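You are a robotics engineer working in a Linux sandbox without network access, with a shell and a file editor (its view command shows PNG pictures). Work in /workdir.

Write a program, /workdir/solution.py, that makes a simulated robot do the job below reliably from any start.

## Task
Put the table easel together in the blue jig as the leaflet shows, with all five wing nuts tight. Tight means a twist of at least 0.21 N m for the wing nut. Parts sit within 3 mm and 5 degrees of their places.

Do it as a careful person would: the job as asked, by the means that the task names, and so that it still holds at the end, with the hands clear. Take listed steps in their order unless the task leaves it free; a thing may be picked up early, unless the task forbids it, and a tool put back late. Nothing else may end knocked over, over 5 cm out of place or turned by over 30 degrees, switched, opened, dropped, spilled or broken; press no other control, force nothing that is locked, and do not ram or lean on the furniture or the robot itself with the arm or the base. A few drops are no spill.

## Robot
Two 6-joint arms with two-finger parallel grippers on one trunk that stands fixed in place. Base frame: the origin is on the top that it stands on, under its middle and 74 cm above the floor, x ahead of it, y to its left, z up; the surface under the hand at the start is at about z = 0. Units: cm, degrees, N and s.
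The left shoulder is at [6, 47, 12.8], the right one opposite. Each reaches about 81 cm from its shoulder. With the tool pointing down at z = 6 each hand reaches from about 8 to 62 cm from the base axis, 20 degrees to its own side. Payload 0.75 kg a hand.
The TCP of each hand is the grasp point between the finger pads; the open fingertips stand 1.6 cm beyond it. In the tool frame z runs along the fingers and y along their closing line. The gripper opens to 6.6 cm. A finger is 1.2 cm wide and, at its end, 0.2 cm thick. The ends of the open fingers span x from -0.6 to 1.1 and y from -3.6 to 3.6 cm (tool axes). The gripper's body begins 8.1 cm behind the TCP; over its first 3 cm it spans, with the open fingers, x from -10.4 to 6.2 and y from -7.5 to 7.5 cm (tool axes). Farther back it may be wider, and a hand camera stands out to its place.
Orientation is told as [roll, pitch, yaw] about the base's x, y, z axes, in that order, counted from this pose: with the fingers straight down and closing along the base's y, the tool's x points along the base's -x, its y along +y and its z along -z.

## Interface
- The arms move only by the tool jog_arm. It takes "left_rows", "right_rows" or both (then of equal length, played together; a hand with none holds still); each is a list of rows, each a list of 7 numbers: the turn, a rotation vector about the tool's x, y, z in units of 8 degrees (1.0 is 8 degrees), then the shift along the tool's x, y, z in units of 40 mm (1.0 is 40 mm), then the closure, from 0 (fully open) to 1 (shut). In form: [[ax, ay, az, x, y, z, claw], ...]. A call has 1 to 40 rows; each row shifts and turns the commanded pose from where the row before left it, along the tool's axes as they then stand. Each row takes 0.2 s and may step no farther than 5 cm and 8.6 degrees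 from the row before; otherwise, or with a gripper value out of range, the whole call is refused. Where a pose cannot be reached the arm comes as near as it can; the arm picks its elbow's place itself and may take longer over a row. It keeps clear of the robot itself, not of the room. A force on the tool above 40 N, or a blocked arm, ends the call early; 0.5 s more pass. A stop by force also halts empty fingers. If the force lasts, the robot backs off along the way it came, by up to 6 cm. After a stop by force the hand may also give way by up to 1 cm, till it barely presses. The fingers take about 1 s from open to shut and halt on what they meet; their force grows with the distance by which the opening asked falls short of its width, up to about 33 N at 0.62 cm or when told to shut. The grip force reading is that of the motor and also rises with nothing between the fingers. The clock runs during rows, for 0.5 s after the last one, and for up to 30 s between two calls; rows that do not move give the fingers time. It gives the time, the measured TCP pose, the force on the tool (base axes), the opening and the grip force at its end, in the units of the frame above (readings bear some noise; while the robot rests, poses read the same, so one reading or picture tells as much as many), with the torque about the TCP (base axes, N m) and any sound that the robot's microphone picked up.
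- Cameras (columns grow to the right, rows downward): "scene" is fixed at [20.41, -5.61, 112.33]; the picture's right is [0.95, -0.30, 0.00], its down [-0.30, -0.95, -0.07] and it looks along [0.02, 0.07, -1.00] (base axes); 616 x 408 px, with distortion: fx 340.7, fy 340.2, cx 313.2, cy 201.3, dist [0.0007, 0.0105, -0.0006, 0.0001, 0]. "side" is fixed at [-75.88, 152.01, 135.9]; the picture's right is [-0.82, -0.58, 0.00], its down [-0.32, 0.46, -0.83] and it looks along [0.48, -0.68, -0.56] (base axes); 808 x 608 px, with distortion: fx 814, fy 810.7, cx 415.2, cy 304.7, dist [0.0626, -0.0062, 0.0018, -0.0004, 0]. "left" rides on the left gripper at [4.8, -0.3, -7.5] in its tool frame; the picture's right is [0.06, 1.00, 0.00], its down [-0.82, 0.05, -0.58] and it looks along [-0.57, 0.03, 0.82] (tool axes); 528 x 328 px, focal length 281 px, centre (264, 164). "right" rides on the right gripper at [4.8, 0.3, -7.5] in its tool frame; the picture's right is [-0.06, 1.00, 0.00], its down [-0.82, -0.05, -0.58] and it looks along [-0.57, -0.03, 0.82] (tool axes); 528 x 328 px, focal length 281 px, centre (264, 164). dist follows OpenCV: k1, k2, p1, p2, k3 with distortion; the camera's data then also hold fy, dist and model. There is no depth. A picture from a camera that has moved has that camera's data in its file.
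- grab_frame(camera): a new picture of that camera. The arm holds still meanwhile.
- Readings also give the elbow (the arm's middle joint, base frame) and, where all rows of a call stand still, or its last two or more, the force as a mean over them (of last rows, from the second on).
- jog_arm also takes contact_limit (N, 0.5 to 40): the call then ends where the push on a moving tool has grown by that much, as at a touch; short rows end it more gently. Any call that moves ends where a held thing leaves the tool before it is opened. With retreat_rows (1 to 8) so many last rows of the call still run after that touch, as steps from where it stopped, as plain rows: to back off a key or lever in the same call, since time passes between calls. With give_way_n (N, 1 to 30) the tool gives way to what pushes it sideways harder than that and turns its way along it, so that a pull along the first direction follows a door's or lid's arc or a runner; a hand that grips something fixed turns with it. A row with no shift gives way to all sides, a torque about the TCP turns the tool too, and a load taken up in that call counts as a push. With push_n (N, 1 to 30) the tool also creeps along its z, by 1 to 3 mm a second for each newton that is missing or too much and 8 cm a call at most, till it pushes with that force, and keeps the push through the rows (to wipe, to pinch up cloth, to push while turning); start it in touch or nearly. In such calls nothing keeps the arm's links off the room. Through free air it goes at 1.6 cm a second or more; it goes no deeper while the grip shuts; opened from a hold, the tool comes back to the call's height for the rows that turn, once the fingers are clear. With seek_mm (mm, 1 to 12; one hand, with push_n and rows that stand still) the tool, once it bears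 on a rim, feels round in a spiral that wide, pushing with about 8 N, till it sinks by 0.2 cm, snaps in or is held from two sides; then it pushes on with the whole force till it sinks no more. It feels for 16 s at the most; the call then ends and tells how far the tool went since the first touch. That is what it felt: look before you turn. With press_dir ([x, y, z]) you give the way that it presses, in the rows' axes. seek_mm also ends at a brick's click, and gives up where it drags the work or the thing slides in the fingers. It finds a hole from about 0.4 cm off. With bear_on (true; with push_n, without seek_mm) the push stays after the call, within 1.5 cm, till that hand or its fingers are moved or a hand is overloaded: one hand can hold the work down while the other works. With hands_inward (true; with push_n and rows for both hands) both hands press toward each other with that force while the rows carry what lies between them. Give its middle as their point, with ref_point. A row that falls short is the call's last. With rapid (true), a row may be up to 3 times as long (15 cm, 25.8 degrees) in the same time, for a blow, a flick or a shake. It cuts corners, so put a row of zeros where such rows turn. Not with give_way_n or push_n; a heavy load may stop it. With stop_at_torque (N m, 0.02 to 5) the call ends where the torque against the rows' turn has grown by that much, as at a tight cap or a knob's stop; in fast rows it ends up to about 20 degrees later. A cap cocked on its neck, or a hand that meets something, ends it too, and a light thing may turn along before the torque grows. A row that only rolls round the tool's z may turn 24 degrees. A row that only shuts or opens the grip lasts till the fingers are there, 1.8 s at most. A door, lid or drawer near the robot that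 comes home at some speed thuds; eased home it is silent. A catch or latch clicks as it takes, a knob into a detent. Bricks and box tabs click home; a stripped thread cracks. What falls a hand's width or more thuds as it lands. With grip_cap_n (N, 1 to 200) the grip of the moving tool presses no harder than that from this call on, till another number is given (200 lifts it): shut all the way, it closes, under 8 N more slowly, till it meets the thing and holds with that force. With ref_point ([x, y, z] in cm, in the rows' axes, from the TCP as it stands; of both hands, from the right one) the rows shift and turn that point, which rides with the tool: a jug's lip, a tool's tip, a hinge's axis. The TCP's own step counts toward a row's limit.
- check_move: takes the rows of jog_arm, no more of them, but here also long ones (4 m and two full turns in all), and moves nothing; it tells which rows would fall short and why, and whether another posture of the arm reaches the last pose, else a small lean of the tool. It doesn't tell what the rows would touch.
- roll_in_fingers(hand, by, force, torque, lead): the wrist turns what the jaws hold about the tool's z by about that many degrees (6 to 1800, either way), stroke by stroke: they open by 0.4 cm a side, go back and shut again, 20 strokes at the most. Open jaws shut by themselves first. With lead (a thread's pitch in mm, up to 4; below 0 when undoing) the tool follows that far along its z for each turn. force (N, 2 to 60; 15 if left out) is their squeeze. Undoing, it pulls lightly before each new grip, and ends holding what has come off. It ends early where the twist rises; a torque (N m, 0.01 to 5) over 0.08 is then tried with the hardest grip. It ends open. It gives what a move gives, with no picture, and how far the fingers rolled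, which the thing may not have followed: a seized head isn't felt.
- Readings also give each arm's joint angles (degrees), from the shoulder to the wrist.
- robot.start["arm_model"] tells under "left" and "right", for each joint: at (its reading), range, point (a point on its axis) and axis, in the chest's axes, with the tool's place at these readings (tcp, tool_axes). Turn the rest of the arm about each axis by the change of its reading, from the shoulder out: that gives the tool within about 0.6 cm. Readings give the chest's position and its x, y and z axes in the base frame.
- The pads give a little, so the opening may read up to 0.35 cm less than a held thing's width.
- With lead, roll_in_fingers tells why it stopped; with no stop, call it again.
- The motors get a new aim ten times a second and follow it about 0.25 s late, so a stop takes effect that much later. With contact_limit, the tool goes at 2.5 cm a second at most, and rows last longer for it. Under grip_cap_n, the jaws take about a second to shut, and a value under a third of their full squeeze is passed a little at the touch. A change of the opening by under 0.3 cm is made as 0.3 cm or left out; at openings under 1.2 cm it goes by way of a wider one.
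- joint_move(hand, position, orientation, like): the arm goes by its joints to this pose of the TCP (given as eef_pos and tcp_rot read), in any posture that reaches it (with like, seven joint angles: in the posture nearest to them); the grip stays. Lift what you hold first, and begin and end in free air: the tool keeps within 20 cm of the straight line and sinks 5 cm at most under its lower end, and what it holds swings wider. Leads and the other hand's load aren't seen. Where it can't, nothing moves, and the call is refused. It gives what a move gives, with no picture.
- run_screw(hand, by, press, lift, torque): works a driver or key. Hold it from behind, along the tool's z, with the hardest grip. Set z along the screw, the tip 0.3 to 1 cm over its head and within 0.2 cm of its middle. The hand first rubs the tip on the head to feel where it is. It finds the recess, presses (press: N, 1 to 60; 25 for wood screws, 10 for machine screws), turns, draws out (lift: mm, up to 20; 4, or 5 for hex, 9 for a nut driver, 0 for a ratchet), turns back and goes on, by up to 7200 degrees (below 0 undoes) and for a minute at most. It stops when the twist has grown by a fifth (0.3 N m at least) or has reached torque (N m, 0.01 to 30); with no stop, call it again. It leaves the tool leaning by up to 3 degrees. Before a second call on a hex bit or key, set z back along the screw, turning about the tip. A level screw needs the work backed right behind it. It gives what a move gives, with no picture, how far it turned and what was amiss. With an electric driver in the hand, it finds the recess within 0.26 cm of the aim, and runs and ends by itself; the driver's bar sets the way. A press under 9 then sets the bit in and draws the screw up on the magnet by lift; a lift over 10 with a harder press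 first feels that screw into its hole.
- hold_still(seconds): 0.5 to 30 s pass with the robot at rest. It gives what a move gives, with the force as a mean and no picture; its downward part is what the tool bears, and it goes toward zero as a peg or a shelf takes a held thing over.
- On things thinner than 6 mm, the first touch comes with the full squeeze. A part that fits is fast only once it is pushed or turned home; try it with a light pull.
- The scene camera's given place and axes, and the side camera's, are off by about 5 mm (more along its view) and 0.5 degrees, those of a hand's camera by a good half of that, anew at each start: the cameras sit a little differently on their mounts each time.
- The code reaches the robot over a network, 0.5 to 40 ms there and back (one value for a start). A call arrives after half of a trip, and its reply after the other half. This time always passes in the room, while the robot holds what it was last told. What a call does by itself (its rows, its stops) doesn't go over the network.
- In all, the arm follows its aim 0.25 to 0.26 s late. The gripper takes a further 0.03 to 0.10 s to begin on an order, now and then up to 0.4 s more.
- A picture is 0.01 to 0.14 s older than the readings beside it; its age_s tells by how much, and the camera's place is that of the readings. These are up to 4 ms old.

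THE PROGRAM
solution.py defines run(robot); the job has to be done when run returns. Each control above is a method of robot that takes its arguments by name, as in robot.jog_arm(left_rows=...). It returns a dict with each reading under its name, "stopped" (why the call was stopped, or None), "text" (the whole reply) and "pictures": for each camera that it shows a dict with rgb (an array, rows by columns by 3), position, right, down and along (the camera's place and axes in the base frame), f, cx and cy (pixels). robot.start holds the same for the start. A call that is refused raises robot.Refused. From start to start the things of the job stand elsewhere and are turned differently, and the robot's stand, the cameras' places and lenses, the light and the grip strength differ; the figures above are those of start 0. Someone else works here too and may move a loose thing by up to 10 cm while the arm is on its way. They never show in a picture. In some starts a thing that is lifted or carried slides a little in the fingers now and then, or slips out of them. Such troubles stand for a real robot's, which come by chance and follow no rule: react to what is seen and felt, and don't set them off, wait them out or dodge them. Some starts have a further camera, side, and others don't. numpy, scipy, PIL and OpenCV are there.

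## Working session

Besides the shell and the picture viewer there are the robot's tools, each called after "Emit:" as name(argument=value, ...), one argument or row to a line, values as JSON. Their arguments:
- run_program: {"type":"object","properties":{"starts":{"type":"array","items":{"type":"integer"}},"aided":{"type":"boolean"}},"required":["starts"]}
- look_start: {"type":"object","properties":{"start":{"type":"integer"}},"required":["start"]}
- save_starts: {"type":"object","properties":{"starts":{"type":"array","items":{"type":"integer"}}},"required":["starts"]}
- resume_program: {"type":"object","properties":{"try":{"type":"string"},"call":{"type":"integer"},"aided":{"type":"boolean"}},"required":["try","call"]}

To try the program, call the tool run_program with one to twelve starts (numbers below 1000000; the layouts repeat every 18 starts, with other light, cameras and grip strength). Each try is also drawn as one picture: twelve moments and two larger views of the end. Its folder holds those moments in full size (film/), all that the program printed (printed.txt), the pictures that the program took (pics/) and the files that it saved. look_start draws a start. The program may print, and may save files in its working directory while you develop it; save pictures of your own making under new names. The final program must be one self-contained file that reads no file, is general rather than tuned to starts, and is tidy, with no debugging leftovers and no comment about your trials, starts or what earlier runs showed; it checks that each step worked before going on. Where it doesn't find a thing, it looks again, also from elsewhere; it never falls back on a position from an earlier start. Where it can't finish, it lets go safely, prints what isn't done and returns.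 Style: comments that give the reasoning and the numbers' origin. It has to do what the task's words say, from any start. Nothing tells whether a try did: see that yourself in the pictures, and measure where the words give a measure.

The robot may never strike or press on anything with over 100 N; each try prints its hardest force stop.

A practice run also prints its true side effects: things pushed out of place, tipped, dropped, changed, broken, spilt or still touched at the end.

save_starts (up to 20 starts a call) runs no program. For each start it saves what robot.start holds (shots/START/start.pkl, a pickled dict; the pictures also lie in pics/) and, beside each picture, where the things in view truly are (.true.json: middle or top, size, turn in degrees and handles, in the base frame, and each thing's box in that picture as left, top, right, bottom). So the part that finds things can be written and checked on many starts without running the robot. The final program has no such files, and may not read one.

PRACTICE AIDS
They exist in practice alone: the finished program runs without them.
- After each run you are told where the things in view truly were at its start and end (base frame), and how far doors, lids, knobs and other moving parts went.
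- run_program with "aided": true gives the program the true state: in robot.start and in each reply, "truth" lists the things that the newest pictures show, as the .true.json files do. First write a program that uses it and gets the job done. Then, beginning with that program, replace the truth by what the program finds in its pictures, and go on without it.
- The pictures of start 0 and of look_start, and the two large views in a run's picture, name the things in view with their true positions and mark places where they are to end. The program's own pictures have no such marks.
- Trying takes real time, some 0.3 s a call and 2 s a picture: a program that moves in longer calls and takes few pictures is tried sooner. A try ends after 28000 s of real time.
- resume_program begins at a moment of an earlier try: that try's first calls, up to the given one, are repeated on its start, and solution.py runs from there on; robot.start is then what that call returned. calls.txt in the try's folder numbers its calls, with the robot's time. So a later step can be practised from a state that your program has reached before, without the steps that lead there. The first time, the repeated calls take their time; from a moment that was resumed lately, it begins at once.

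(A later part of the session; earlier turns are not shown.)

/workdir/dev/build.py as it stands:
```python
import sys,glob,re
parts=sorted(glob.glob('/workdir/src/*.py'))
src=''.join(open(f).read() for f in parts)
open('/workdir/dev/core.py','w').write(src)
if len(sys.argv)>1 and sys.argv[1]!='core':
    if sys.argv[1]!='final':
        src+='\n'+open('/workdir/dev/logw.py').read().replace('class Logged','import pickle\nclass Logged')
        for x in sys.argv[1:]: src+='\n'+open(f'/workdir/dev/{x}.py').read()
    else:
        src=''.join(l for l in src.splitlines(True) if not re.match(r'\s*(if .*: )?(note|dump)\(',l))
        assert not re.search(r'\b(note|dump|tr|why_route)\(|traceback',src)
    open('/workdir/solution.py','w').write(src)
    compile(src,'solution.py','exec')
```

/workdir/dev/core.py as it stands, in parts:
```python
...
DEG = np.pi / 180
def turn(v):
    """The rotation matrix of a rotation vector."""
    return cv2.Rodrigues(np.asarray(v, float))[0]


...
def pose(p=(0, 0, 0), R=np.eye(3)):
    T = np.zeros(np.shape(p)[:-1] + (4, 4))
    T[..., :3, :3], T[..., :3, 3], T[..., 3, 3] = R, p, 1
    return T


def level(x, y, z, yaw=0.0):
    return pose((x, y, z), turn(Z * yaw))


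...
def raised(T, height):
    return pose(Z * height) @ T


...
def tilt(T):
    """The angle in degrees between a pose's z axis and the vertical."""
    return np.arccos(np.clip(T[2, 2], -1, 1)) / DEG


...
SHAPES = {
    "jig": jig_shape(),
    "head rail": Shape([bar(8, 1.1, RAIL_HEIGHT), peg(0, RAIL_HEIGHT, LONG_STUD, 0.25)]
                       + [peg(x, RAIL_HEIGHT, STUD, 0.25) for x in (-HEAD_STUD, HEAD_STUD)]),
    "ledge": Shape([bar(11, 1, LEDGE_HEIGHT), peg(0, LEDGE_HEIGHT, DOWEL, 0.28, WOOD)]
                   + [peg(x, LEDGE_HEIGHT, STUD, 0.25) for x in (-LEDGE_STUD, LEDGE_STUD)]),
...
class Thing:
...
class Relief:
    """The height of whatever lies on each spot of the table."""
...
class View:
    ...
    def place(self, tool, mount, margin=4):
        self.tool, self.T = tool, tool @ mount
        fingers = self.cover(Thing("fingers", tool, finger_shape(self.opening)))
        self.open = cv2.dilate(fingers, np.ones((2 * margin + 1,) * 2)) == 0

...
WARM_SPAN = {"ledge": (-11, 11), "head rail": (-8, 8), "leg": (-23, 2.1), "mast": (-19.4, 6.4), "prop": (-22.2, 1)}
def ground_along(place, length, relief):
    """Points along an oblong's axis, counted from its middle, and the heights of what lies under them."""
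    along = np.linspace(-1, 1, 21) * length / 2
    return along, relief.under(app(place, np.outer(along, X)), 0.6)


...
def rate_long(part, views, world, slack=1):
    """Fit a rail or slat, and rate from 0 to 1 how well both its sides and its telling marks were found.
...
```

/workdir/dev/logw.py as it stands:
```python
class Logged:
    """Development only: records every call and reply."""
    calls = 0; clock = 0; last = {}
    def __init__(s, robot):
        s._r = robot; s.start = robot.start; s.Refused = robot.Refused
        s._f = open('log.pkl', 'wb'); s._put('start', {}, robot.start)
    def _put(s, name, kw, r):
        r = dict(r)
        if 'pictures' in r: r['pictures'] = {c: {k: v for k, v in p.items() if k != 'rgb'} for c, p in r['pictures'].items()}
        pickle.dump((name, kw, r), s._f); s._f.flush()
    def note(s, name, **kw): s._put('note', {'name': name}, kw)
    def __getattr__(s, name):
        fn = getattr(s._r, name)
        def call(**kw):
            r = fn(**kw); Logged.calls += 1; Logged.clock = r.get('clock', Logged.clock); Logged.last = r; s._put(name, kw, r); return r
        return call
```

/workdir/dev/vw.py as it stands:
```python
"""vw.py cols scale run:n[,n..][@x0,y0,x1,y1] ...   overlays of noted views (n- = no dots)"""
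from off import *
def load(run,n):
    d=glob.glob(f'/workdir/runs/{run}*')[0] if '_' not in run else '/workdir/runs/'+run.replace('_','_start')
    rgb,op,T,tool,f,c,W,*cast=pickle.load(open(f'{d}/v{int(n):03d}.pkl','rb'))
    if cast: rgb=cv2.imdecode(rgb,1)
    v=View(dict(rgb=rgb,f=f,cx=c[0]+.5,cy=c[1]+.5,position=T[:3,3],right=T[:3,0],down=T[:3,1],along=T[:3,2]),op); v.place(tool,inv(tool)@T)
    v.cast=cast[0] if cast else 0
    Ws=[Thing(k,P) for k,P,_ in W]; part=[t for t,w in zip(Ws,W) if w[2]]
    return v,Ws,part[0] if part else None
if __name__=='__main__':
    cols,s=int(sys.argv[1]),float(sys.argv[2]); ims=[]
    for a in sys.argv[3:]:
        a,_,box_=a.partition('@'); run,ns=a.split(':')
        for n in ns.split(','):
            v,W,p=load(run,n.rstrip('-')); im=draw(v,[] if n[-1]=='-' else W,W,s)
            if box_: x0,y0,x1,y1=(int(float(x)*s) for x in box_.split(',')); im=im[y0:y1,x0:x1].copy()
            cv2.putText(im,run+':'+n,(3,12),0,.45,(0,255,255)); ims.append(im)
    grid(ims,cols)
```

```bash
cd /workdir; cat src/60_handle.py
```

```text
# ------------------------------------------------------------------ ways to hold things

WIDTH = {"ledge": 2.0, "head rail": 2.2, "leg": 2.0, "mast": 2.2, "prop": 1.8, "washer": 2 * WASHER_RADIUS, "nut": 2 * NUT_BODY}
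CARRY = 8.8      # a carried part's underside stays this high: above the tallest stud with its nut
AROUND = np.arange(12) * 30 * DEG

# Pairs of points between which a small part can be pinched, with their costs. A nut goes best by its body or its wing
# tips, else by one wing, or from a wing's top to the body's foot; a finger between both wings would get wedged there.
NUT_PINCHES = [(0, (0, -NUT_BODY, 0.4), (0, NUT_BODY, 0.4)), (0, (-WING_TIP[0], 0, WING_TIP[1]), (WING_TIP[0], 0, WING_TIP[1]))]
NUT_PINCHES += [(cost, np.multiply(a, (s, 1, 1)), np.multiply(b, (s, 1, 1))) for s in (1, -1) for cost, a, b in (
    (2, (1.15, -0.12, 1.3), (1.15, 0.12, 1.3)), (2, (1.48, 0, 1.75), (-NUT_BODY, 0, 0)), (4, (1.2, 0, 1.75), (0.3, 0, 0)))]
WASHER_PINCHES = [(0, point, point * (-1, -1, 1)) for point in np.array(disc(0, 0.1, WASHER_RADIUS, 8)[:4])]


@dataclass(eq=False)
class Hold:
    """One way to hold a part. G is the tool's pose in the part's frame; the lower the cost, the safer the hold."""
    G: np.ndarray
    width: float
    cost: float
    firm: bool = True            # whether the pads square the part up, so that its pose in the hand is known
    arm: Arm = None
    opening: float = OPEN        # of the fingers on their way down
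    goal: np.ndarray = None      # the part's pose at the end of the move
    measured: bool = False       # whether a picture has shown the part in the fingers

    def plus(self, cost, **changes):
        return replace(self, cost=self.cost + cost, **changes)


def cheapest(holds):
    return min(holds, key=lambda hold: hold.cost, default=None)


def pinch(point, yaw, lean):
    """The tool pose with the pads over a point and their lowest corners at its height, the camera looking toward yaw.

    A negative lean (degrees, about the closing line) lowers the camera's side of the hand."""
    R = hanging(yaw) @ turn(Y * lean * DEG)
    T = pose(point - R @ (TIP_X - 0.48 * np.clip(lean / 40, -1, 1), 0, TIP), R)
    return raised(T, point[2] - app(T, FINGERTIP)[:, 2].min())


def holds_across(kind, places, yaws, leans):
    """Holds across a rail or slat; the first place and an upright hand are best."""
    height = 1.9 if kind == "ledge" else 0.25      # clear of the jig's guides, or of what a slat lies on
    return [Hold(pinch(np.array([x, 0, height]), yaw, lean), WIDTH[kind], 0.1 * abs(x - places[0]) + (lean / 40) ** 2)
            for x in places for yaw in yaws for lean in leans]


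def seating_holds(kind):
    """The holds in which a part can be put into its seat while the camera sees both."""
    if kind in ("ledge", "head rail"):
        # The first place puts a peg almost under the camera, where it shows the rail's place lengthwise best.
        places = np.array([1.5, 0, -1.5] if kind == "ledge" else [-2.5, -1, 1])
        leans = 0, -10, 10, -20, 20, -30
        return holds_across(kind, places, (0,), leans) + holds_across(kind, -places, (np.pi,), leans)
    if kind in LONG_PARTS:
        places = (-10, -12, -8, -14) if kind == "prop" else (LEG_HOLE if kind == "leg" else MAST_HOLE) + np.array([2.5, 1.5, 4])
        return holds_across(kind, places, (0,), (0, -10, 10, -20))
    if kind == "washer":
        # On its stand the fingers can go down past it on both sides; elsewhere they go down to the ground.
        return [Hold(pinch(Z * height, yaw, lean), WIDTH[kind], cost + (lean / 20) ** 2) for lean in (0, -8, 8, -15, 15)
                for height, yaws, cost in ((-0.3, (0, np.pi), 0), (0.08, AROUND, 1.5)) for yaw in yaws]
    # A nut is held by its body, with the wrist's axis through its wings, so that rolling the wrist turns it.
    holds = []
    for yaw in (0, np.pi):
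        for lean in (0, -4, 4, -7, 7, -10, 10, -13, 13):
            T = pinch(np.zeros(3), yaw, lean)
            T = moved(T, -app(T, (0.1, 0, TIP - 1)) * (1, 1, 0))
            holds.append(Hold(T, WIDTH[kind], (lean / 8) ** 2 + 3 * (abs(lean) > 10)))
    return holds


def shifting_holds(part, ground):
    """Any holds that will do for laying a part somewhere else as it is."""
    if part.kind in LONG_PARTS and tilt(part.T) < 45:
        return holds_across(part.kind, part.shape.middle[0] + np.array([0, -3, 3, -6, 6, -9]), (0, np.pi), (0, -15, 15, -30))
    if part.kind in LONG_PARTS:
        # A rail on its side is taken by its top and bottom faces, beside its middle peg.
        body = part.shape.solids[0]
        flat = pose(body.middle, turn(X * -90 * DEG * np.sign(part.T[2, 1])))
        return [Hold(flat @ pinch(np.array([x, 0, z]), yaw, lean), 2 * body.middle[2], 0.1 * abs(x) + z + 1 + (lean / 40) ** 2)
                for x in (-2.2, 2.2, -4, 4) for z in (-0.7, -0.3, 0.1, 0.4) for yaw in (0, np.pi) for lean in (0, -15, 15)]
    holds, rises = [], (0, 0.3, 0.6, BOARD)      # beside a board, one finger may have to stay above it
    for cost, *ends in NUT_PINCHES if part.kind == "nut" else WASHER_PINCHES:
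        a, b = app(part.T, ends)
        width = norm((b - a)[:2])
        # The pads are 1 cm wide, so they may be turned or shifted until each end lies 0.3 cm off their middle.
        liberties = (0, 0), (-1, 0), (1, 0), (0, -1), (0, 1)
        for half, (skew, off), rise, lean in product((-1, 1), liberties, rises, (0, -15, 15, 22, -30, 30)):
            if abs(b[2] - a[2]) < 0.45 * width and (rise == 0 or ground + rise < min(a[2], b[2]) + 0.1):
                yaw = heading(b - a) + half * np.pi / 2 + skew * min(0.6 / width, 25 * DEG)
                T = pinch(np.r_[(a + b)[:2] / 2, ground + rise] + turn(Z * yaw) @ X * 0.3 * off, yaw, lean)
                holds.append(Hold(inv(part.T) @ T, width, cost + abs(skew) + 1.5 * abs(off) + 2 * rise + (lean / 30) ** 2, False))
    # The last resort, close to an arm's foot or a wall, is to catch any end of it; that at least turns it.
    for yaw, off in product(np.arange(36) * 10 * DEG, np.arange(-3, 4) * 0.4):
        along, line = turn(Z * yaw)[:, :2].T
        spread = (part.corners - part.middle) @ line
        point = part.middle + line * (spread.max() + spread.min()) / 2 + along * off
        wedged = abs(line @ part.T[:3, 2]) > 0.8 and abs((point - part.middle) @ part.T[:3, 0]) < 0.7
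        for rise, lean in product(rises[::3], (0, 12, 22, 32, -20, -40)):
            if not wedged and ground + rise < part.middle[2] + 0.3:
                T = pinch(np.r_[point[:2], ground + rise], yaw, lean)
                holds.append(Hold(inv(part.T) @ T, np.ptp(spread), 7 + 3 * abs(off) + 2 * rise, False))
    return holds


def righting_holds(part, ground, leans=(0, 15, 25, 30, 35, -15, -30, -40, -46, -52)):
    """Holds along the x axis of a part that lies on its side, about which the hand can then swing it upright.

    The gripper's body lets the hand lean by 35 degrees to one side and by 55 to the other."""
    if part.kind != "nut":
        foot = Z * (part.shape.solids[0].corners[:, 2].max() + 0.22)
        return [Hold(pinch(foot, yaw, lean), 0.5, (lean / 60) ** 2, False)
                for yaw in (np.pi / 2, -np.pi / 2) for lean in (30, 40, 45, -40, -48, -55)]
    point, yaw = np.r_[app(part.T, Z * WING_TIP[1])[:2], ground], heading(np.cross(part.T[:3, 0], Z))
    return [Hold(inv(part.T) @ pinch(point, yaw + swing, lean), 2 * WING_TIP[0], (lean / 40) ** 2, False)
            for swing in (0, np.pi) for lean in leans]


# ------------------------------------------------------------------ moving things

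class Hands(Bench):
    def __init__(self, robot):
        super().__init__(robot)
        self.part = self.hold = None      # what is being worked on, and how it is held
        self.taken_at = None              # the tool's pose when it last closed on a part
        self.mishaps = []                 # such poses that did not work out

    # -------------------------------------------------------------- planning

    def with_arms(self, holds):
        return [replace(hold, arm=arm) for hold in holds for arm in self.arms]

    def strain(self, hold, places, lift=3):
        """How awkward the hold is with the part at each of a stack of places, and up to lift above them."""
        poses = places @ hold.G
        strain = hold.arm.strain(poses, hold.width + 1.2)
        k = np.flatnonzero(strain < np.inf)
        strain[k[hold.arm.strain(raised(poses[k], lift), hold.width + 1.2, 2) == np.inf]] = np.inf
        return strain

    def takes(self, part, holds):
        """The best of the holds for taking the part where it lies, each with an opening that its neighbours allow."""
        found, relief = [], Relief(self.world(part))
        for hold in sorted(holds, key=lambda hold: hold.cost):
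            T = part.T @ hold.G
            if found and hold.cost > found[0].cost + 3:
                break
            too_far = norm(T[:2, 3] - SHOULDER[hold.arm.side][:2]) > 75
            if too_far or relief.headroom(app(T, both_fingers(LOWER_BLADE, hold.width))) < -0.12:
                continue
            for play, margin, cost in ((1.8, 0.4, 0), (1.2, 0.4, 0.3), (1.2, 0.2, 0.8), (0.8, 0.2, 1.3), (0.8, 0, 2.5)):
                if relief.headroom(app(T, both_fingers(LOWER_BLADE, hold.width + play)), margin) > -0.12:
                    cost += self.strain(hold, part.T[None])[0]
                    cost += sum(norm(gap(T, other) * (1, 1, 1, 8, 8, 8)) < 1.5 for other in self.mishaps)
                    found += [hold.plus(cost, opening=hold.width + play)] * int(cost < np.inf)
                    break
        return sorted(found, key=lambda hold: hold.cost)[:12]

    def delivers(self, holds, goals, costs, lift=3):
        """Those of the holds that can bring the part to one of the goals, each with its best goal."""
        totals = [costs + self.strain(hold, goals, lift) for hold in holds]
        return [hold.plus(total.min(), goal=goals[total.argmin()]) for hold, total in zip(holds, totals) if total.min() < np.inf]

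    def berths(self, part, relief):
        """Level poses (cost, pose) of a long part's middle where it is borne on both sides and has nothing in its way."""
        low, high = part.shape.corners.min(0) - part.shape.middle, part.shape.corners.max(0) - part.shape.middle
        own = np.array(box(np.arange(low[0] - 1.5, high[0] + 1.5, 0.4), np.linspace(low[1] - 1.5, high[1] + 1.5, 9), (0,)))
        spread = np.minimum(0.25 * (high - low), 3)[:2]
        places = [(0, 0), (-19, 0), (-21, 0)] + [(x, s * y) for x in (0, 6, -6) for y in (25, 30, 35, 40) for s in (1, -1)]
        for x, y in places:
            for yaw in (90, -90) if y == 0 else (0, 90, 180, -90):
                T = self.jig.T @ level(x, y, 0, yaw * DEG)
                heights = relief.under(app(T, own))
                bearing = own[heights > heights.max() - 0.15, :2]
                if (bearing.min(0) < -spread).all() and (bearing.max(0) > spread).all() and self.room.on_table(app(T, own)).all():
                    yield norm(T[:3, 3] - part.middle) / 40, raised(T, heights.max())

    def clearings(self, part, relief, arms):
        """Level poses (cost, pose) for a small part on flat ground in reach of all the arms.

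        The best have room for it to tumble and for a leaning hand, and lie at an easy reach."""
        points = Plan((8, -50), (55, 50), 2).at(0).reshape(-1, 3)
        points[:, 2] = relief.under(points)
        reach = np.max([norm(points[:, :2] - SHOULDER[arm.side][:2]) for arm in arms], 0)
        drops, bumps = ([abs(relief.under(points, s * r) - points[:, 2]) > 0.1 for r in radii]
                        for s, radii in ((-1, (1.8, 3)), (1, (2.4, 4, 6))))
        walled = 1 - self.room.open_at(points[:, None] + np.array(disc(0, 6, 13))).mean(1)
        way = norm(points - part.middle)
        cost = drops[1] + 1.0 * bumps[1] + 0.5 * bumps[2] + 4 * walled + ((reach - 34) / 20) ** 2 + way / 40
        overshadowed = relief.under(points, 4) > points[:, 2] + 2.6
        cost[drops[0] | bumps[0] | overshadowed | ~self.room.on_table(points + 3 * X) | (way < 3)] = np.inf
        return [(cost[k], level(*points[k], yaw)) for k in np.argsort(cost)[:50] for yaw in AROUND if cost[k] < np.inf]

    def best_shift(self, part, holds, stances, onward=()):
        """The cheapest hold, with its goal, for laying a part down elsewhere in one of the stances (cost, turn).

        If there are onward holds, the part must then lie so that one of those can take it."""
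        relief, found = Relief(self.world(part)), []
        stances = [(cost, pose(-R @ part.shape.middle * (1, 1, 0) - Z * (part.shape.corners @ R.T)[:, 2].min(), R))
                   for cost, R in stances]
        for arm in self.arms:
            own = self.takes(part, [replace(hold, arm=arm) for hold in holds])
            heir = min(onward, key=lambda hold: (hold.cost, hold.arm is not arm)).arm if onward else arm
            spots = own and list(self.berths(part, relief) if part.kind in LONG_PARTS else self.clearings(part, relief, [arm, heir]))
            if spots:
                costs, goals = map(np.array, zip(*((a + b, spot @ stance) for a, spot in spots for b, stance in stances)))
                if onward:
                    costs += np.min([hold.cost + self.strain(hold, goals) for hold in onward], 0)
                found += self.delivers(own, goals, costs)
        return cheapest(found)

    def plan_shift(self, part, onward, enough):
        """How to bring a part nearer to being taken to its seat: stand it up, hand it over or lay it in the open.

        It is stood up at once if that costs less than enough."""
        ground = min(part.corners[:, 2].min(), Relief(self.world(part)).under(part.middle, 0.4))
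        if tilt(part.T) < 25:
            holds = shifting_holds(part, ground) + (seating_holds(part.kind) if part.kind == "nut" else [])
            return self.best_shift(part, holds, [(0, np.eye(3))], onward) or self.best_shift(part, holds, [(0, np.eye(3))])
        # Let go at up to 50 degrees, a nut rights itself; the ledge at up to 28.
        rests = (0, 15, 25, 32, 39) if part.kind == "nut" else (0, 10, 18)
        stances = [((rest / 25) ** 2, turn(X * rest * DEG * np.sign(part.T[2, 1]))) for rest in rests]
        hold = self.best_shift(part, righting_holds(part, ground), stances) if abs(part.T[2, 0]) < 0.25 else None
        if hold and hold.cost < enough:
            return hold
        # Laid in the open first, it is easier to stand up.
        holds = shifting_holds(part, ground)
        if tilt(part.T) > 160:      # a nut that stands on its wings is let go aslant, so that it topples
            return self.best_shift(part, holds, [(0, turn(X * s * 155 * DEG)) for s in (1, -1)])
        as_it_is = [(0, turn(Z * -heading(part.T[:3, 0])) @ part.T[:3, :3] if part.kind == "nut" else
                     turn(X * 90 * DEG * np.sign(part.T[2, 1])))]
        easy = self.with_arms([replace(hold, cost=0) for hold in righting_holds(part, ground, (30, -46))])
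        rough = self.best_shift(part, holds, as_it_is, easy) or self.best_shift(part, holds, as_it_is)
        return hold if hold and not (rough and rough.cost + 3 < hold.cost) else rough

    def best_push(self, thing, strokes):
        """How shut fingers best make one of the strokes (cost, start, way) at a thing: the arguments for push(), or None."""
        relief, best = Relief(self.world(thing)), (np.inf, None)
        leans = [(0, Z * 0)] + [(lean / 30, turn(Z * yaw) @ X * lean * DEG) for lean in (14, 28) for yaw in AROUND]
        costs, axes = map(np.array, zip(*((cost, hanging(yaw, lean)) for cost, lean in leans for yaw in AROUND)))
        tips = app(pose(np.zeros((len(axes), 3)), axes), both_fingers(FINGERTIP, 0))
        for cost, start, way in strokes:
            poses = pose(start - np.c_[tips.mean(1)[:, :2], tips[..., 2].min(1)], axes)
            blades = app(poses, both_fingers(LOWER_BLADE, 0))
            free = (self.room.relief.headroom(blades, 0.2) > 0) & (relief.headroom(blades + way, 0.2) > 0)
            for arm in self.arms if free.any() else ():
                total = cost + costs[free] + sum(arm.strain(pose(shift) @ poses[free], 0) for shift in (Z * 0, Z * 3, way))
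                if total.min() < best[0]:
                    best = total.min(), (thing, arm, poses[free][total.argmin()], way)
        return best[1]

    def plan_room(self, part):
        """How to push a board back by 1.6 cm from a small part that lies at its edge; near the edge's middle, lest it turn."""
        for board in self.boards:
            own, half = app(inv(board.T), part.middle), board.shape.corners.max(0)
            axis = np.argmax((abs(own) - half)[:2])
            out = np.eye(3)[axis] * np.sign(own[axis])
            if 0 < abs(own[axis]) - half[axis] < 2.2:
                start, way = out * (half[axis] + 1.4) + 0.3 * Z, board.T[:3, :3] @ out * -2.3
                return self.best_push(board, [(abs(aside) / 2, app(board.T, start + np.cross(Z, out) * aside), way)
                                              for aside in range(-5, 6)])
        return None

    def plan_push(self, part):
        """How to push a small part toward open ground."""
        relief, strokes = Relief(self.world(part)), []
        ground = min(part.corners[:, 2].min(), relief.under(part.middle, 0.4))
        for way in np.array(disc(0, 0, 5, 24)):
            track = part.middle + np.outer(np.linspace(0.3, 1, 6), way)
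            if (relief.under(track, 0.6) < part.middle[2]).all() and self.room.on_table(track).all():
                crowded = ((relief.under(track[-1] + disc(0, 0, 3)) > ground + 0.3).mean()
                           + 3 * (~self.room.open_at(track[-1] + disc(0, 0, 10))).mean())
                strokes += [(10 * crowded + back + 2 * (rise + abs(aside)),
                             np.r_[(part.middle - unit(way) * back + np.cross(Z, unit(way)) * aside)[:2], ground + rise], way)
                            for back, aside, rise in product((1.3, 1.8, 2.3), (0, -0.5, 0.5), (0.1, 0.5))]
        return self.best_push(part, strokes)

    # -------------------------------------------------------------- doing

    def push(self, thing, arm, T, way):
        self.use(arm).gape = 0
        arm.travel(raised(T, 4), CARRY + 3)
        short = arm.sink(T, 0.5, 0.12)
        note("pushing", thing, short=short, way=way, lean=180 - tilt(T), miss=arm.miss(T))
        if short > 0.55:
            raise Trouble(f"the fingers do not get down behind the {thing.kind}")
        arm.follow([arm.nudged(way * share + Z * arm.pressed) for share in np.linspace(0.1, 1, 10)])
        arm.withdraw(3)
        thing.T = moved(thing.T, way * 0.7)      # the first part of the way is through the air

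    def pick(self, part, hold):
        arm, small = self.use(hold.arm), part.kind not in LONG_PARTS
        self.taken_at = part.T @ hold.G
        arm.gape = hold.opening
        arm.travel(raised(self.taken_at, 4.5), CARRY + 3)
        if not self.refit(arm.see(), part):
            self.forget(part)
            raise Trouble(f"the {part.kind} is no longer where it was")
        T = part.T @ hold.G
        # Small parts lie so low that the fingers go down until they touch the ground.
        grounded = small and Relief(self.world(part)).headroom(app(T, both_fingers(FINGERTIP, hold.opening))) < 0.15
        short = arm.sink(raised(T, -0.35 * grounded), 0.5 + 0.2 * grounded, 0.12 if small else 0.2) - 0.35 * grounded
        if short > 0.55:
            raise Trouble(f"the fingers met something {short:.1f} cm too high beside the {part.kind}")
        arm.grip(0, arm.pressed)
        note("gripped", part, short=short, opening=arm.opening, miss=arm.miss(T), pressed=arm.pressed, F=arm.force[2])
        # The pads give by up to 0.35 cm.
        if not (hold.width - 0.45 < arm.opening < hold.width + 0.2 if hold.firm else arm.opening > 0.06):
            raise Trouble(f"the fingers did not close on the {part.kind}")
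        # The pads turn the part square to themselves and take it to the middle; the rest stays as it was.
        slip = gap(inv(T) @ raised(arm.T, -short * grounded), np.eye(4))
        hold.G = hold.G @ moved(np.eye(4), slip * (1, 0, 1, 0, 1, 0))
        self.forget(part)
        self.hold, self.taken_at = hold, arm.T
        arm.withdraw(3)

    def carry(self, goal):
        """Bring the held part to goal, low over everything else."""
        arm, there = self.hold.arm, goal @ self.hold.G
        load = app(inv(self.hold.G), self.part.shape.corners)
        height = CARRY + max(T[2, 3] - app(T, load)[:, 2].min() for T in (arm.T, there))
        arm.travel(there, height, load, 2.5)

    def let_go(self, lift=3):
        hold, self.hold = self.hold, None
        self.part.T = hold.arm.T @ inv(hold.G)
        hold.arm.grip(max(hold.arm.opening + 1.3, hold.opening * (not hold.firm)))
        hold.arm.withdraw(lift)

    def lay(self, goal):
        """Put the held part down at goal. One that is to right itself is let go just short of the ground."""
        arm, part = self.hold.arm, self.part
        self.carry(raised(goal, 2))
        beyond = 0.2 if self.hold.firm else -0.05
        short = arm.sink(raised(goal, -beyond) @ self.hold.G, 0.2, 0.3)
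        note("laid", part, short=short - beyond, pressed=arm.pressed, opening=arm.opening, F=arm.force[2])
        self.let_go()
        part.T = raised(part.T, beyond - short)
        if tilt(goal) < 45 and abs(goal[2, 0]) < 0.01:
            part.T = level(*part.T[:2, 3], part.corners[:, 2].min(), heading(part.T[:3, 0]))
        self.loose.append(part)

    def fetch(self, kind, goals):
        """Take a part of this kind in a hold that can bring it to one of the goals, after shifting it if need be."""
        onward = self.delivers(self.with_arms(seating_holds(kind)), np.array(goals), 0, 2.5 if kind == "nut" else 4)
        if not onward:
            raise Trouble(f"no hand reaches the {kind}'s seat")
        self.part = self.locate(kind, [T[:3, 3] for T in self.mishaps])
        # After each shift the planning is content with less, or it might shift the part to and fro for ever.
        for enough in np.arange(4, 14, 1.5):
            part = self.part
            direct = cheapest(self.takes(part, onward)) if tilt(part.T) < 25 else None
            will_do = direct and direct.cost < enough + max(0, cheapest(onward).cost - 1.5)
            shift = None if will_do else self.plan_shift(part, onward, enough)
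            hold = direct if direct and not (shift and shift.cost < direct.cost) else shift
            failures = sum(norm(T[:2, 3] - part.middle[:2]) < 2.5 for T in self.mishaps)
            # From 7 on, a hold is of the last resort.
            risk = 0 if kind in LONG_PARTS else hold.cost + 3 * failures if hold else np.inf
            push = (risk > 7 and self.plan_room(part)) or (risk > 9.5 and self.plan_push(part))
            self.taken_at = part.T
            if push:
                self.push(*push)
            elif hold:
                note("plan" if hold is direct else "shift", part, arm=hold.arm.side, cost=hold.cost, at=hold.G[:3, 3], lean=180 - tilt(part.T @ hold.G), then=180 - tilt(hold.goal @ hold.G), rest=tilt(hold.goal), to=app(hold.goal, part.shape.middle), w=hold.width, open=hold.opening)
                self.pick(part, hold)
                if hold is direct:
                    return
                self.lay(hold.goal)
            else:
                raise Trouble(f"no hand can take the {kind} as it lies")
            self.last_seen[kind] = part.T[:3, 3]
            self.part = self.examine(part) if kind == "nut" else self.locate_washer() if kind == "washer" else part
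            if not self.part:
                raise Trouble("the nut has rolled away")
        raise Trouble(f"the {kind} does not come to lie as it should")

    def feel_hold(self, view):
        """Measure how the part sits between the fingers. The pads fix it across; it may have slid or tipped along them."""
        hold, part = self.hold, self.part
        spin = 5 if part.kind == "nut" else 0.7
        tips = 2 if part.kind in LONG_PARTS else 4
        rated = []
        for wide in (1, 3):
            part.T = view.tool @ inv(hold.G)
            radii = (12, 8, 6, 4, 3, 2) if part.kind in LONG_PARTS else (8, 6, 4, 3, 2, 2)
            fit = Fit([(view, part)], self.world(), (0.3 * wide, 0.05, 0.15 * wide, 0.7, tips * wide, spin),
                      (24, 18) * (wide > 1) + radii, view.tool[:3, :3])
            note("held", part, view, fit, marks=fit.marks, G=gap(inv(view.tool) @ part.T, inv(hold.G)))
            rated.append((fit.score - 0.025 * wide, part.T))
            if fit.score > (0.7 if part.kind in LONG_PARTS else 0.43):
                break
        rating, part.T = max(rated, key=lambda entry: entry[0])
        # Over a ground of its own colour a part shows too few edges to be measured; the last measure then stands.
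        if rating > 0.4:
            shift = find_hole(view, part) if part.kind in ("leg", "mast") else 0
            if part.kind == "prop":
                # Its far end is seen so flat that it seems to have slid by up to 5 mm; only more than that is believed.
                slid = app(inv(part.T) @ view.tool - hold.G, FINGERTIP).mean(0)[0]
                shift = slid * (abs(slid) < 0.6)
            hold.G, hold.measured = pose(-X * shift) @ inv(part.T) @ view.tool, True
        part.T = view.tool @ inv(hold.G)
        if rating < 0.25 and not hold.measured:
            raise Trouble(f"the {part.kind} does not sit in the fingers as it should")

    def sighted(self, T, view):
        """Where a view shows a pose T that is given in the jig's frame."""
        step = self.sight_jig(view, [self.part])
        if step is None:
            raise Trouble("the jig is no longer where it was")
        return step @ self.jig.T @ T

    def aimed(self, seat):
        """The tool pose that puts the held part in its seat (a pose in the jig's frame), by a new picture of both."""
        arm, view = self.hold.arm, self.hold.arm.see()
        self.feel_hold(view)
        goal = self.sighted(seat, view)
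        # At the end of the arm's reach a small part may as well go on a few degrees askew.
        out, beyond = arm.overreach(arm.as_read(goal @ self.hold.G))
        askew = np.clip((beyond + 0.7) / HAND, 0, 4 * DEG) * (self.part.kind not in LONG_PARTS)
        return moved(goal, np.r_[0, 0, 0, np.cross(out, Z) * askew]) @ self.hold.G

    def is_home(self, seat, tries):
        """Check by a picture what the hand's height cannot tell: a nut may be beside its stud, a slat's end on top of one."""
        if self.part.kind in ("ledge", "head rail", "washer"):
            return True
        off = (self.aimed(seat) @ inv(self.hold.G) - self.part.T)[:3, 3]
        note("home?", self.part, off=off, tr=tr(self.part.kind, self.part.middle))
        if self.part.kind != "nut":
            return norm(off) < 0.45 + 0.1 * tries
        # The tall ledge rocks in its guides, so a nut on one of its studs may be 0.2 cm off; one on a stud's rim is also too high.
        return norm(off[:2]) < 0.17 + 0.03 * tries and norm(off) < 0.3 + 0.01 * tries

    def set_down(self, seat, depth):
        """Lower the held part into its seat; depth is how far it sinks once it meets its studs or guides."""
        arm, kind = self.hold.arm, self.part.kind
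        rail, nut = kind in ("ledge", "head rail"), kind == "nut"
        self.carry(raised(self.jig.T @ seat, depth + 2.6))
        # The pictures are least sure along the pads, so later tries feel to either side by what the bevels take in.
        for k, side in enumerate((0, 1, -1, 0, 2, -2)):
            arm.sink(raised(self.aimed(seat), depth + 1), 0, 0.3)
            T = self.aimed(seat)
            T = moved(T, unit(T[:3, 0] * (1, 1, 0)) * side * (0 if nut else 0.17 if rail or kind == "prop" else 0.09))
            if not arm.reaches(T, arm.opening, 1):
                break
            short = arm.sink(raised(T, -0.2), depth + 0.2, 0.09 if kind in LONG_PARTS else 0.07, 7 if rail else 4) - 0.2
            note("lowered", self.part, short=short, miss=arm.miss(T), force=arm.force, pressed=arm.pressed)
            # A rail with one end on a guide is only 0.35 cm too high in its middle.
            if short < (0.22 + 0.03 * k if rail else 0.5) and self.is_home(seat, k):
                return
            arm.withdraw(depth + 3.2 - short)
        raise Trouble(f"the {kind} does not go into its seat")

    def put_back(self):
        """Lay what is still in the fingers back where it was taken or, failing that, on what is under it."""
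        for back in (True, False):
            if not self.hold:
                return
            arm, part = self.hold.arm, self.part
            part.T = arm.T @ inv(self.hold.G)
            try:
                arm.grip(0)
                if arm.opening < 0.06:
                    return
                arm.withdraw(2)
                self.lay(self.taken_at @ inv(self.hold.G) if back else raised(part.T, -self.room.relief.headroom(part.corners)))
            except Trouble as trouble:
                print(f"Trouble with putting the {part.kind} back: {trouble}.")

    def recover(self):
        """After a mishap: put back what is still held, free the hands, and look at the place afresh."""
        if self.taken_at is not None:
            self.mishaps.append(self.taken_at)
        self.put_back()
        place = (self.part or self.jig).middle
        if self.part:
            self.last_seen[self.part.kind] = place
        self.free_hands()
        self.review(*self.round_view(place))

    def free_hands(self):
        self.part = self.hold = self.taken_at = None
        for arm in self.busy:
            arm.grip(min(OPEN, max(arm.gape, arm.opening + 1.2)))
            arm.withdraw(3)
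```

```bash
cd /workdir; cat dev/off.py | head -40; grep -n " is \| oblong" runs/037_start259/notes.txt | head -20 | cut -c1-260; cat src/20_shapes.py | sed -n 1,232p | grep -n "class Relief" -A45
```

```text
import sys,glob,os; sys.path.insert(0,'/workdir/dev')
os.environ['OMP_NUM_THREADS']='1'
from core import *
import rl,pickle,time
np.set_printoptions(precision=2,suppress=True,linewidth=200)
SURV=['/workdir/runs/009_start7']+sorted(glob.glob('/workdir/runs/010_*'),key=lambda s:int(s.split('start')[1]))
def fake(run):
    L=rl.load(run); st=L[0][2]
    for p in st['pictures'].values(): p['rgb']=np.zeros((328,528,3),np.uint8)
    class Rb: start=st
    room=Room(); A={s:Arm(Rb,s,room) for s in ('left','right')}
    V={'left':[],'right':[]}; truth={}
    for p in rl.pics(run):
        if p['side'] not in A: continue
        p['rgb']=rl.rgb(p); v=View(p,p['last'][p['side']+'_opening']); v.id=p['id']; v.truth=p['truth']; A[p['side']].settle_view(v); V[p['side']].append(v)
        for t in p['truth'] or []: truth[(t['name'],tuple(np.round(t['centre'])))]=t
    return A,V,list(truth.values())
def draw(view,things,world=None,s=2,found=None):
    im=cv2.resize(view.rgb[...,::-1],None,fx=s,fy=s,interpolation=cv2.INTER_CUBIC)
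    for t in things:
        o=Outline(view,t,world if world is not None else things)
        if not len(o.points): continue
        miss,w,_,P=o.measure(3)
        for u,m,ww,pl in zip((view.pixel(P)+.5)*s-.5,miss,w,o.plain):
            cv2.circle(im,(int(round(u[0]*16)),int(round(u[1]*16))),12,(0,255,0) if abs(m)<1 and ww>.25 else (255,128,0) if pl else (0,0,255),-1,cv2.LINE_AA,4)
    return im
def grid(ims,cols,out='/workdir/v/a.png'):
    h=max(i.shape[0] for i in ims); w=max(i.shape[1] for i in ims); M=np.zeros((-(-len(ims)//cols)*h,cols*w,3),np.uint8)
    for k,i in enumerate(ims): M[k//cols*h:k//cols*h+i.shape[0],k%cols*w:k%cols*w+i.shape[1]]=i
    cv2.imwrite(out,M)
NAME={'picture ledge':'ledge','head rail':'head rail','easel leg':'leg','easel mast':'mast','hinged prop':'prop','thick washer':'washer','wing nut':'nut','rail board':'rail board','leg board':'leg board','easel jig':'jig'}
def true_things(truth,jigT):
    j=[t for t in truth if t['name']=='easel jig'][0]; C=jigT@inv(level(*j['centre'][:2],0,(j['yaw']+90)*DEG)); out=[]
    for t in truth:
        k=NAME.get(t['name'])
        if not k: continue
        yaw=(t['yaw']+(0 if k in('ledge','head rail','nut','washer') else 90))*DEG; R=turn(Z*yaw)
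        if k=='nut' or t['tilt']>60: R=R@turn(X*t['tilt']*DEG)
        m=SHAPES[k].middle.copy()
        if k=='prop': m=np.array([-1.02,0,.4])
3:[22|33s] oblong #1 share=0.79 p=31.20,-35.17,2.00 yaw=6.00
4:[26|40s] is head rail #3 p=31.31,-35.06,2.89 tilt=0.32 all=hea0.69 hea0.63 led0.34 hea0.21 second=#2
5:[26|40s] oblong #4 share=0.44 p=37.20,-23.67,2.00 yaw=0.00
6:[30|47s] is ledge #6 p=37.42,-21.29,1.55 tilt=96.37 all=led0.47 led0.46 led0.34 led0.30 second=#5
7:[30|47s] oblong #7 share=0.43 p=37.45,-21.17,2.00 yaw=0.00
8:[34|53s] is ledge #9 p=37.31,-20.51,1.29 tilt=89.97 all=led0.47 led0.43 led0.33 led0.32 second=#8
12:[56|90s] oblong #10 share=0.74 p=36.70,18.58,2.00 yaw=20.00
13:[60|98s] is prop #12 p=36.37,18.24,1.57 tilt=0.06 all=pro0.95 pro0.44 leg0.29 leg0.27 second=#11
14:[60|98s] oblong #13 share=0.66 p=34.20,36.58,2.00 yaw=2.00
15:[64|106s] is leg #15 p=33.83,36.59,1.68 tilt=0.27 all=leg0.96 leg0.54 mas0.30 mas0.25 second=#14
16:[64|106s] oblong #16 share=0.66 p=34.45,31.08,2.00 yaw=2.00
17:[68|113s] is leg #18 p=34.11,31.00,1.68 tilt=0.12 all=leg0.95 leg0.54 mas0.31 mas0.29 second=#17
18:[68|113s] oblong #19 share=0.55 p=34.20,25.58,2.00 yaw=2.00
19:[72|119s] is mast #21 p=34.47,25.41,1.70 tilt=0.08 all=mas0.90 mas0.47 second=#20
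22:[81|131s] oblong #22 share=0.44 p=37.20,-23.67,2.00 yaw=0.00
23:[85|138s] is ledge #24 p=37.38,-21.18,1.04 tilt=90.09 all=led0.47 led0.46 led0.32 led0.27 second=#23
24:[85|138s] oblong #25 share=0.44 p=37.45,-21.17,2.00 yaw=0.00
25:[89|144s] is ledge #27 p=37.31,-20.52,1.28 tilt=90.28 all=led0.46 led0.42 led0.36 led0.28 second=#26
27:[95|156s] oblong #28 share=0.33 p=34.94,-23.16,2.00 yaw=0.00
28:[99|162s] is ledge #30 p=35.58,-21.25,1.02 tilt=90.10 all=led0.30 led0.30 led0.22 led0.19 second=#29
211:class Relief:
212-    """The height of whatever lies on each spot of the table."""
213-    LOW, CELL, CELLS = np.array([-15, -75]), 0.2, np.array([500, 750])
214-
215-    def __init__(self, things):
216-        self.maps = {0: np.zeros(self.CELLS, np.float32)}
217-        solids = [app(thing.T, solid.corners) for thing in things for solid in thing.shape.solids]
218-        for corners in sorted(solids, key=lambda corners: corners[:, 2].max()):
219-            cells = (corners[:, :2] - self.LOW)[:, ::-1] / self.CELL * 8
220-            cv2.fillConvexPoly(self.maps[0], cv2.convexHull(cells.astype(np.int32)), corners[:, 2].max(), shift=3)
221-
222-    def under(self, points, reach=0):
223-        """The greatest height within reach of each point; with a negative reach, the least."""
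224-        if reach not in self.maps:
225-            around = cv2.getStructuringElement(cv2.MORPH_ELLIPSE, (2 * round(abs(reach) / self.CELL) + 1,) * 2)
226-            self.maps[reach] = (cv2.dilate if reach > 0 else cv2.erode)(self.maps[0], around)
227-        cells = np.clip(np.round((points[..., :2] - self.LOW) / self.CELL), 0, self.CELLS - 1).astype(int)
228-        return self.maps[reach][cells[..., 0], cells[..., 1]]
229-
230-    def headroom(self, points, reach=0):
231-        """How far the points could sink before one of them touches."""
232-        return (points[..., 2] - self.under(points, reach)).min(-1)
```

```bash
cd /workdir; cat > dev/t65.py <<'E'
from vw import *
def guesses(kind, place, relief, rolls):
    low, high = WARM_SPAN[kind]
    along, ground = ground_along(place, high - low, relief)
    slopes = np.arange(-20, 21) * DEG
    middles = (ground - np.outer(slopes, along)).max(1)
    resting = slopes[middles < middles.min() + 0.1]
    for slope in {resting[abs(resting).argmin()], resting[abs(resting).argmax()]}:
        base = raised(place, (ground - slope * along).max() - place[2, 3]) @ pose(R=turn(Y * -slope))
        for swing, roll in rolls:
            R = turn(Z * swing * DEG) @ turn(X * roll * DEG)
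            body = SHAPES[kind].solids[0]
            middle = R @ ((low + high) / 2, 0, body.middle[2])
            yield (swing,roll,round(slope/DEG)),Thing(kind, base @ pose((-middle[0], -middle[1], -(body.corners @ R.T)[:, 2].min()), R))
for run,a,b,p,yaw in [('037_259',6,5,(37.2,-23.67,2),0),('037_259',9,8,(37.45,-21.17,2),0),('037_259',24,23,(37.2,-23.67,2),0),('037_259',30,29,(34.94,-23.16,2),0),('035_205',6,5,None,0)]:
    va,W,part=load(run,a); vb,_,_=load(run,b)
    W=[t for t in W if t is not part]
    if p is None:
        ln=[l for l in open('/workdir/runs/'+run.replace('_','_start')+'/notes.txt') if 'oblong #4' in l][0]; print(ln.strip())
        p=eval(ln.split('p=')[1].split()[0]); yaw=float(ln.split('yaw=')[1].split()[0])
    relief=Relief(W); place=level(*p,yaw*DEG)
    print(run,a,[t.kind for t in W])
    for slack in (1,10):
      for key,t in guesses('ledge',place,relief,[(s,r) for s in (0,180) for r in (90,80)]):
        r=rate_long(t,[va,vb],W,slack)
        if r>0.33: print('  ',slack,key,'%.2f'%r,t.middle,'%.1f'%tilt(t.T))
E
python dev/build.py core >/dev/null; cd dev; python t65.py; grep -n " is ledge" ../runs/037_start259/notes.txt | cut -c1-200
```

```text
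037_259 6 ['jig', 'head rail', 'rail board']
   1 (180, 90, 0) 0.46 [ 37.33 -21.18   1.03] 90.1
   1 (180, 80, 0) 0.63 [ 37.34 -21.38   1.41] 79.6
   10 (0, 90, 0) 0.36 [ 37.46 -23.18   1.77] 84.5
   10 (0, 80, 0) 0.35 [ 37.39 -23.17   1.85] 80.7
   10 (180, 90, 0) 0.60 [ 37.44 -21.28   1.56] 96.1
   10 (180, 80, 0) 0.54 [ 37.41 -21.39   1.96] 90.0
037_259 9 ['jig', 'head rail', 'rail board']
   1 (0, 80, 0) 0.36 [ 37.32 -22.41   1.41] 80.0
   1 (180, 90, 0) 0.44 [ 37.44 -20.42   1.  ] 90.0
   10 (0, 90, 0) 0.36 [ 37.22 -22.8   -1.15] 74.1
   10 (0, 80, 0) 0.38 [ 37.12 -22.96   0.3 ] 59.7
   10 (180, 90, 0) 0.60 [ 37.31 -20.51   1.31] 89.8
   10 (180, 80, 0) 0.34 [ 37.36 -20.48   1.6 ] 79.0
037_259 24 ['jig', 'head rail', 'prop', 'leg', 'leg', 'mast', 'rail board', 'leg board']
   1 (180, 90, 0) 0.44 [ 37.38 -21.18   1.04] 90.1
   1 (180, 80, 0) 0.60 [ 37.37 -21.39   1.39] 79.5
   10 (0, 90, 0) 0.37 [ 37.53 -23.2    1.78] 86.1
   10 (0, 80, 0) 0.37 [ 37.51 -23.19   1.88] 81.4
   10 (180, 90, 0) 0.58 [ 37.51 -21.33   1.71] 95.3
   10 (180, 80, 0) 0.61 [ 37.49 -21.34   1.76] 92.1
037_259 30 ['jig', 'head rail', 'prop', 'leg', 'leg', 'mast', 'lump', 'lump', 'lump', 'lump', 'lump', 'rail board', 'leg board']
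   10 (180, 80, 0) 0.40 [ 35.73 -21.47   2.05] 86.6
[26|41s] oblong #4 share=0.46 p=37.25,-21.32,2.00 yaw=2.00
035_205 6 ['jig', 'head rail', 'rail board']
   1 (180, 90, 0) 0.62 [ 37.56 -21.21   1.04] 90.2
   1 (180, 80, 0) 0.68 [ 37.47 -21.37   1.44] 79.9
   10 (0, 90, 0) 0.42 [ 37.55 -23.16   1.31] 88.6
   10 (0, 80, 0) 0.42 [ 37.53 -23.15   1.32] 86.6
   10 (180, 90, 0) 0.70 [ 37.51 -21.31   1.51] 89.2
   10 (180, 80, 0) 0.71 [ 37.53 -21.32   1.55] 88.6
6:[30|47s] is ledge #6 p=37.42,-21.29,1.55 tilt=96.37 all=led0.47 led0.46 led0.34 led0.30 second=#5
8:[34|53s] is ledge #9 p=37.31,-20.51,1.29 tilt=89.97 all=led0.47 led0.43 led0.33 led0.32 second=#8
23:[85|138s] is ledge #24 p=37.38,-21.18,1.04 tilt=90.09 all=led0.47 led0.46 led0.32 led0.27 second=#23
25:[89|144s] is ledge #27 p=37.31,-20.52,1.28 tilt=90.28 all=led0.46 led0.42 led0.36 led0.28 second=#26
28:[99|162s] is ledge #30 p=35.58,-21.25,1.02 tilt=90.10 all=led0.30 led0.30 led0.22 led0.19 second=#29
30:[103|168s] is ledge #33 p=37.23,-20.41,1.00 tilt=89.99 all=led0.50 led0.35 led0.33 led0.24 second=#32
33:[113|186s] is ledge #36 p=34.37,-20.45,0.99 tilt=90.00 all=led0.28 led0.28 led0.18 led0.17 second=#35
40:[126|206s] is ledge #39 p=34.84,18.56,3.87 tilt=2.22 all=led0.21 led0.13 led0.12 led0.09 second=#38
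42:[130|213s] is ledge #42 p=33.59,26.04,4.59 tilt=8.70 all=led0.38 led0.34 led0.28 led0.20 second=#41
44:[134|219s] is ledge #45 p=35.07,31.67,4.39 tilt=11.24 all=led0.37 led0.21 led0.21 led0.20 second=#44
49:[155|250s] is ledge #48 p=37.31,-20.48,1.23 tilt=90.23 all=led0.47 led0.44 led0.34 led0.29 second=#47
51:[159|256s] is ledge #51 p=37.45,-21.33,1.67 tilt=95.31 all=led0.50 led0.40 led0.32 led0.27 second=#50
54:[169|274s] is ledge #54 p=35.52,-21.24,1.01 tilt=90.07 all=led0.36 led0.27 led0.25 led0.20 second=#53
56:[173|280s] is ledge #57 p=37.26,-21.43,1.37 tilt=79.24 all=led0.52 led0.48 led0.33 led0.31 second=#56
59:[183|298s] is ledge #60 p=34.20,-20.45,0.99 tilt=90.00 all=led0.28 led0.26 led0.23 led0.21 second=#59
66:[196|318s] is ledge #63 p=35.61,18.37,3.02 tilt=90.00 all=led0.14 led0.10 led0.10 led0.09 second=#62
68:[200|324s] is ledge #66 p=33.41,26.07,4.88 tilt=8.53 all=led0.43 led0.30 led0.26 led0.11 second=#65
70:[204|331s] is ledge #69 p=35.50,33.05,2.74 tilt=90.11 all=led0.23 led0.23 led0.22 led0.21 second=#68
74:[225|361s] is ledge #72 p=37.41,-21.28,1.52 tilt=96.21 all=led0.47 led0.44 led0.32 led0.29 second=#71
76:[229|367s] is ledge #75 p=37.23,-20.41,1.00 tilt=89.99 all=led0.42 led0.38 led0.32 led0.31 second=#74
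79:[239|385s] is ledge #78 p=35.15,-21.25,1.02 tilt=90.10 all=led0.36 led0.30 led0.29 led0.22 second=#77
81:[243|391s] is ledge #81 p=37.29,-21.45,1.50 tilt=82.33 all=led0.62 led0.45 led0.33 led0.26 second=#80
```

```bash
cd /workdir/dev; python vw.py 2 1.6 037_259:5-,6-,80,81
```

```text
(no output)
```

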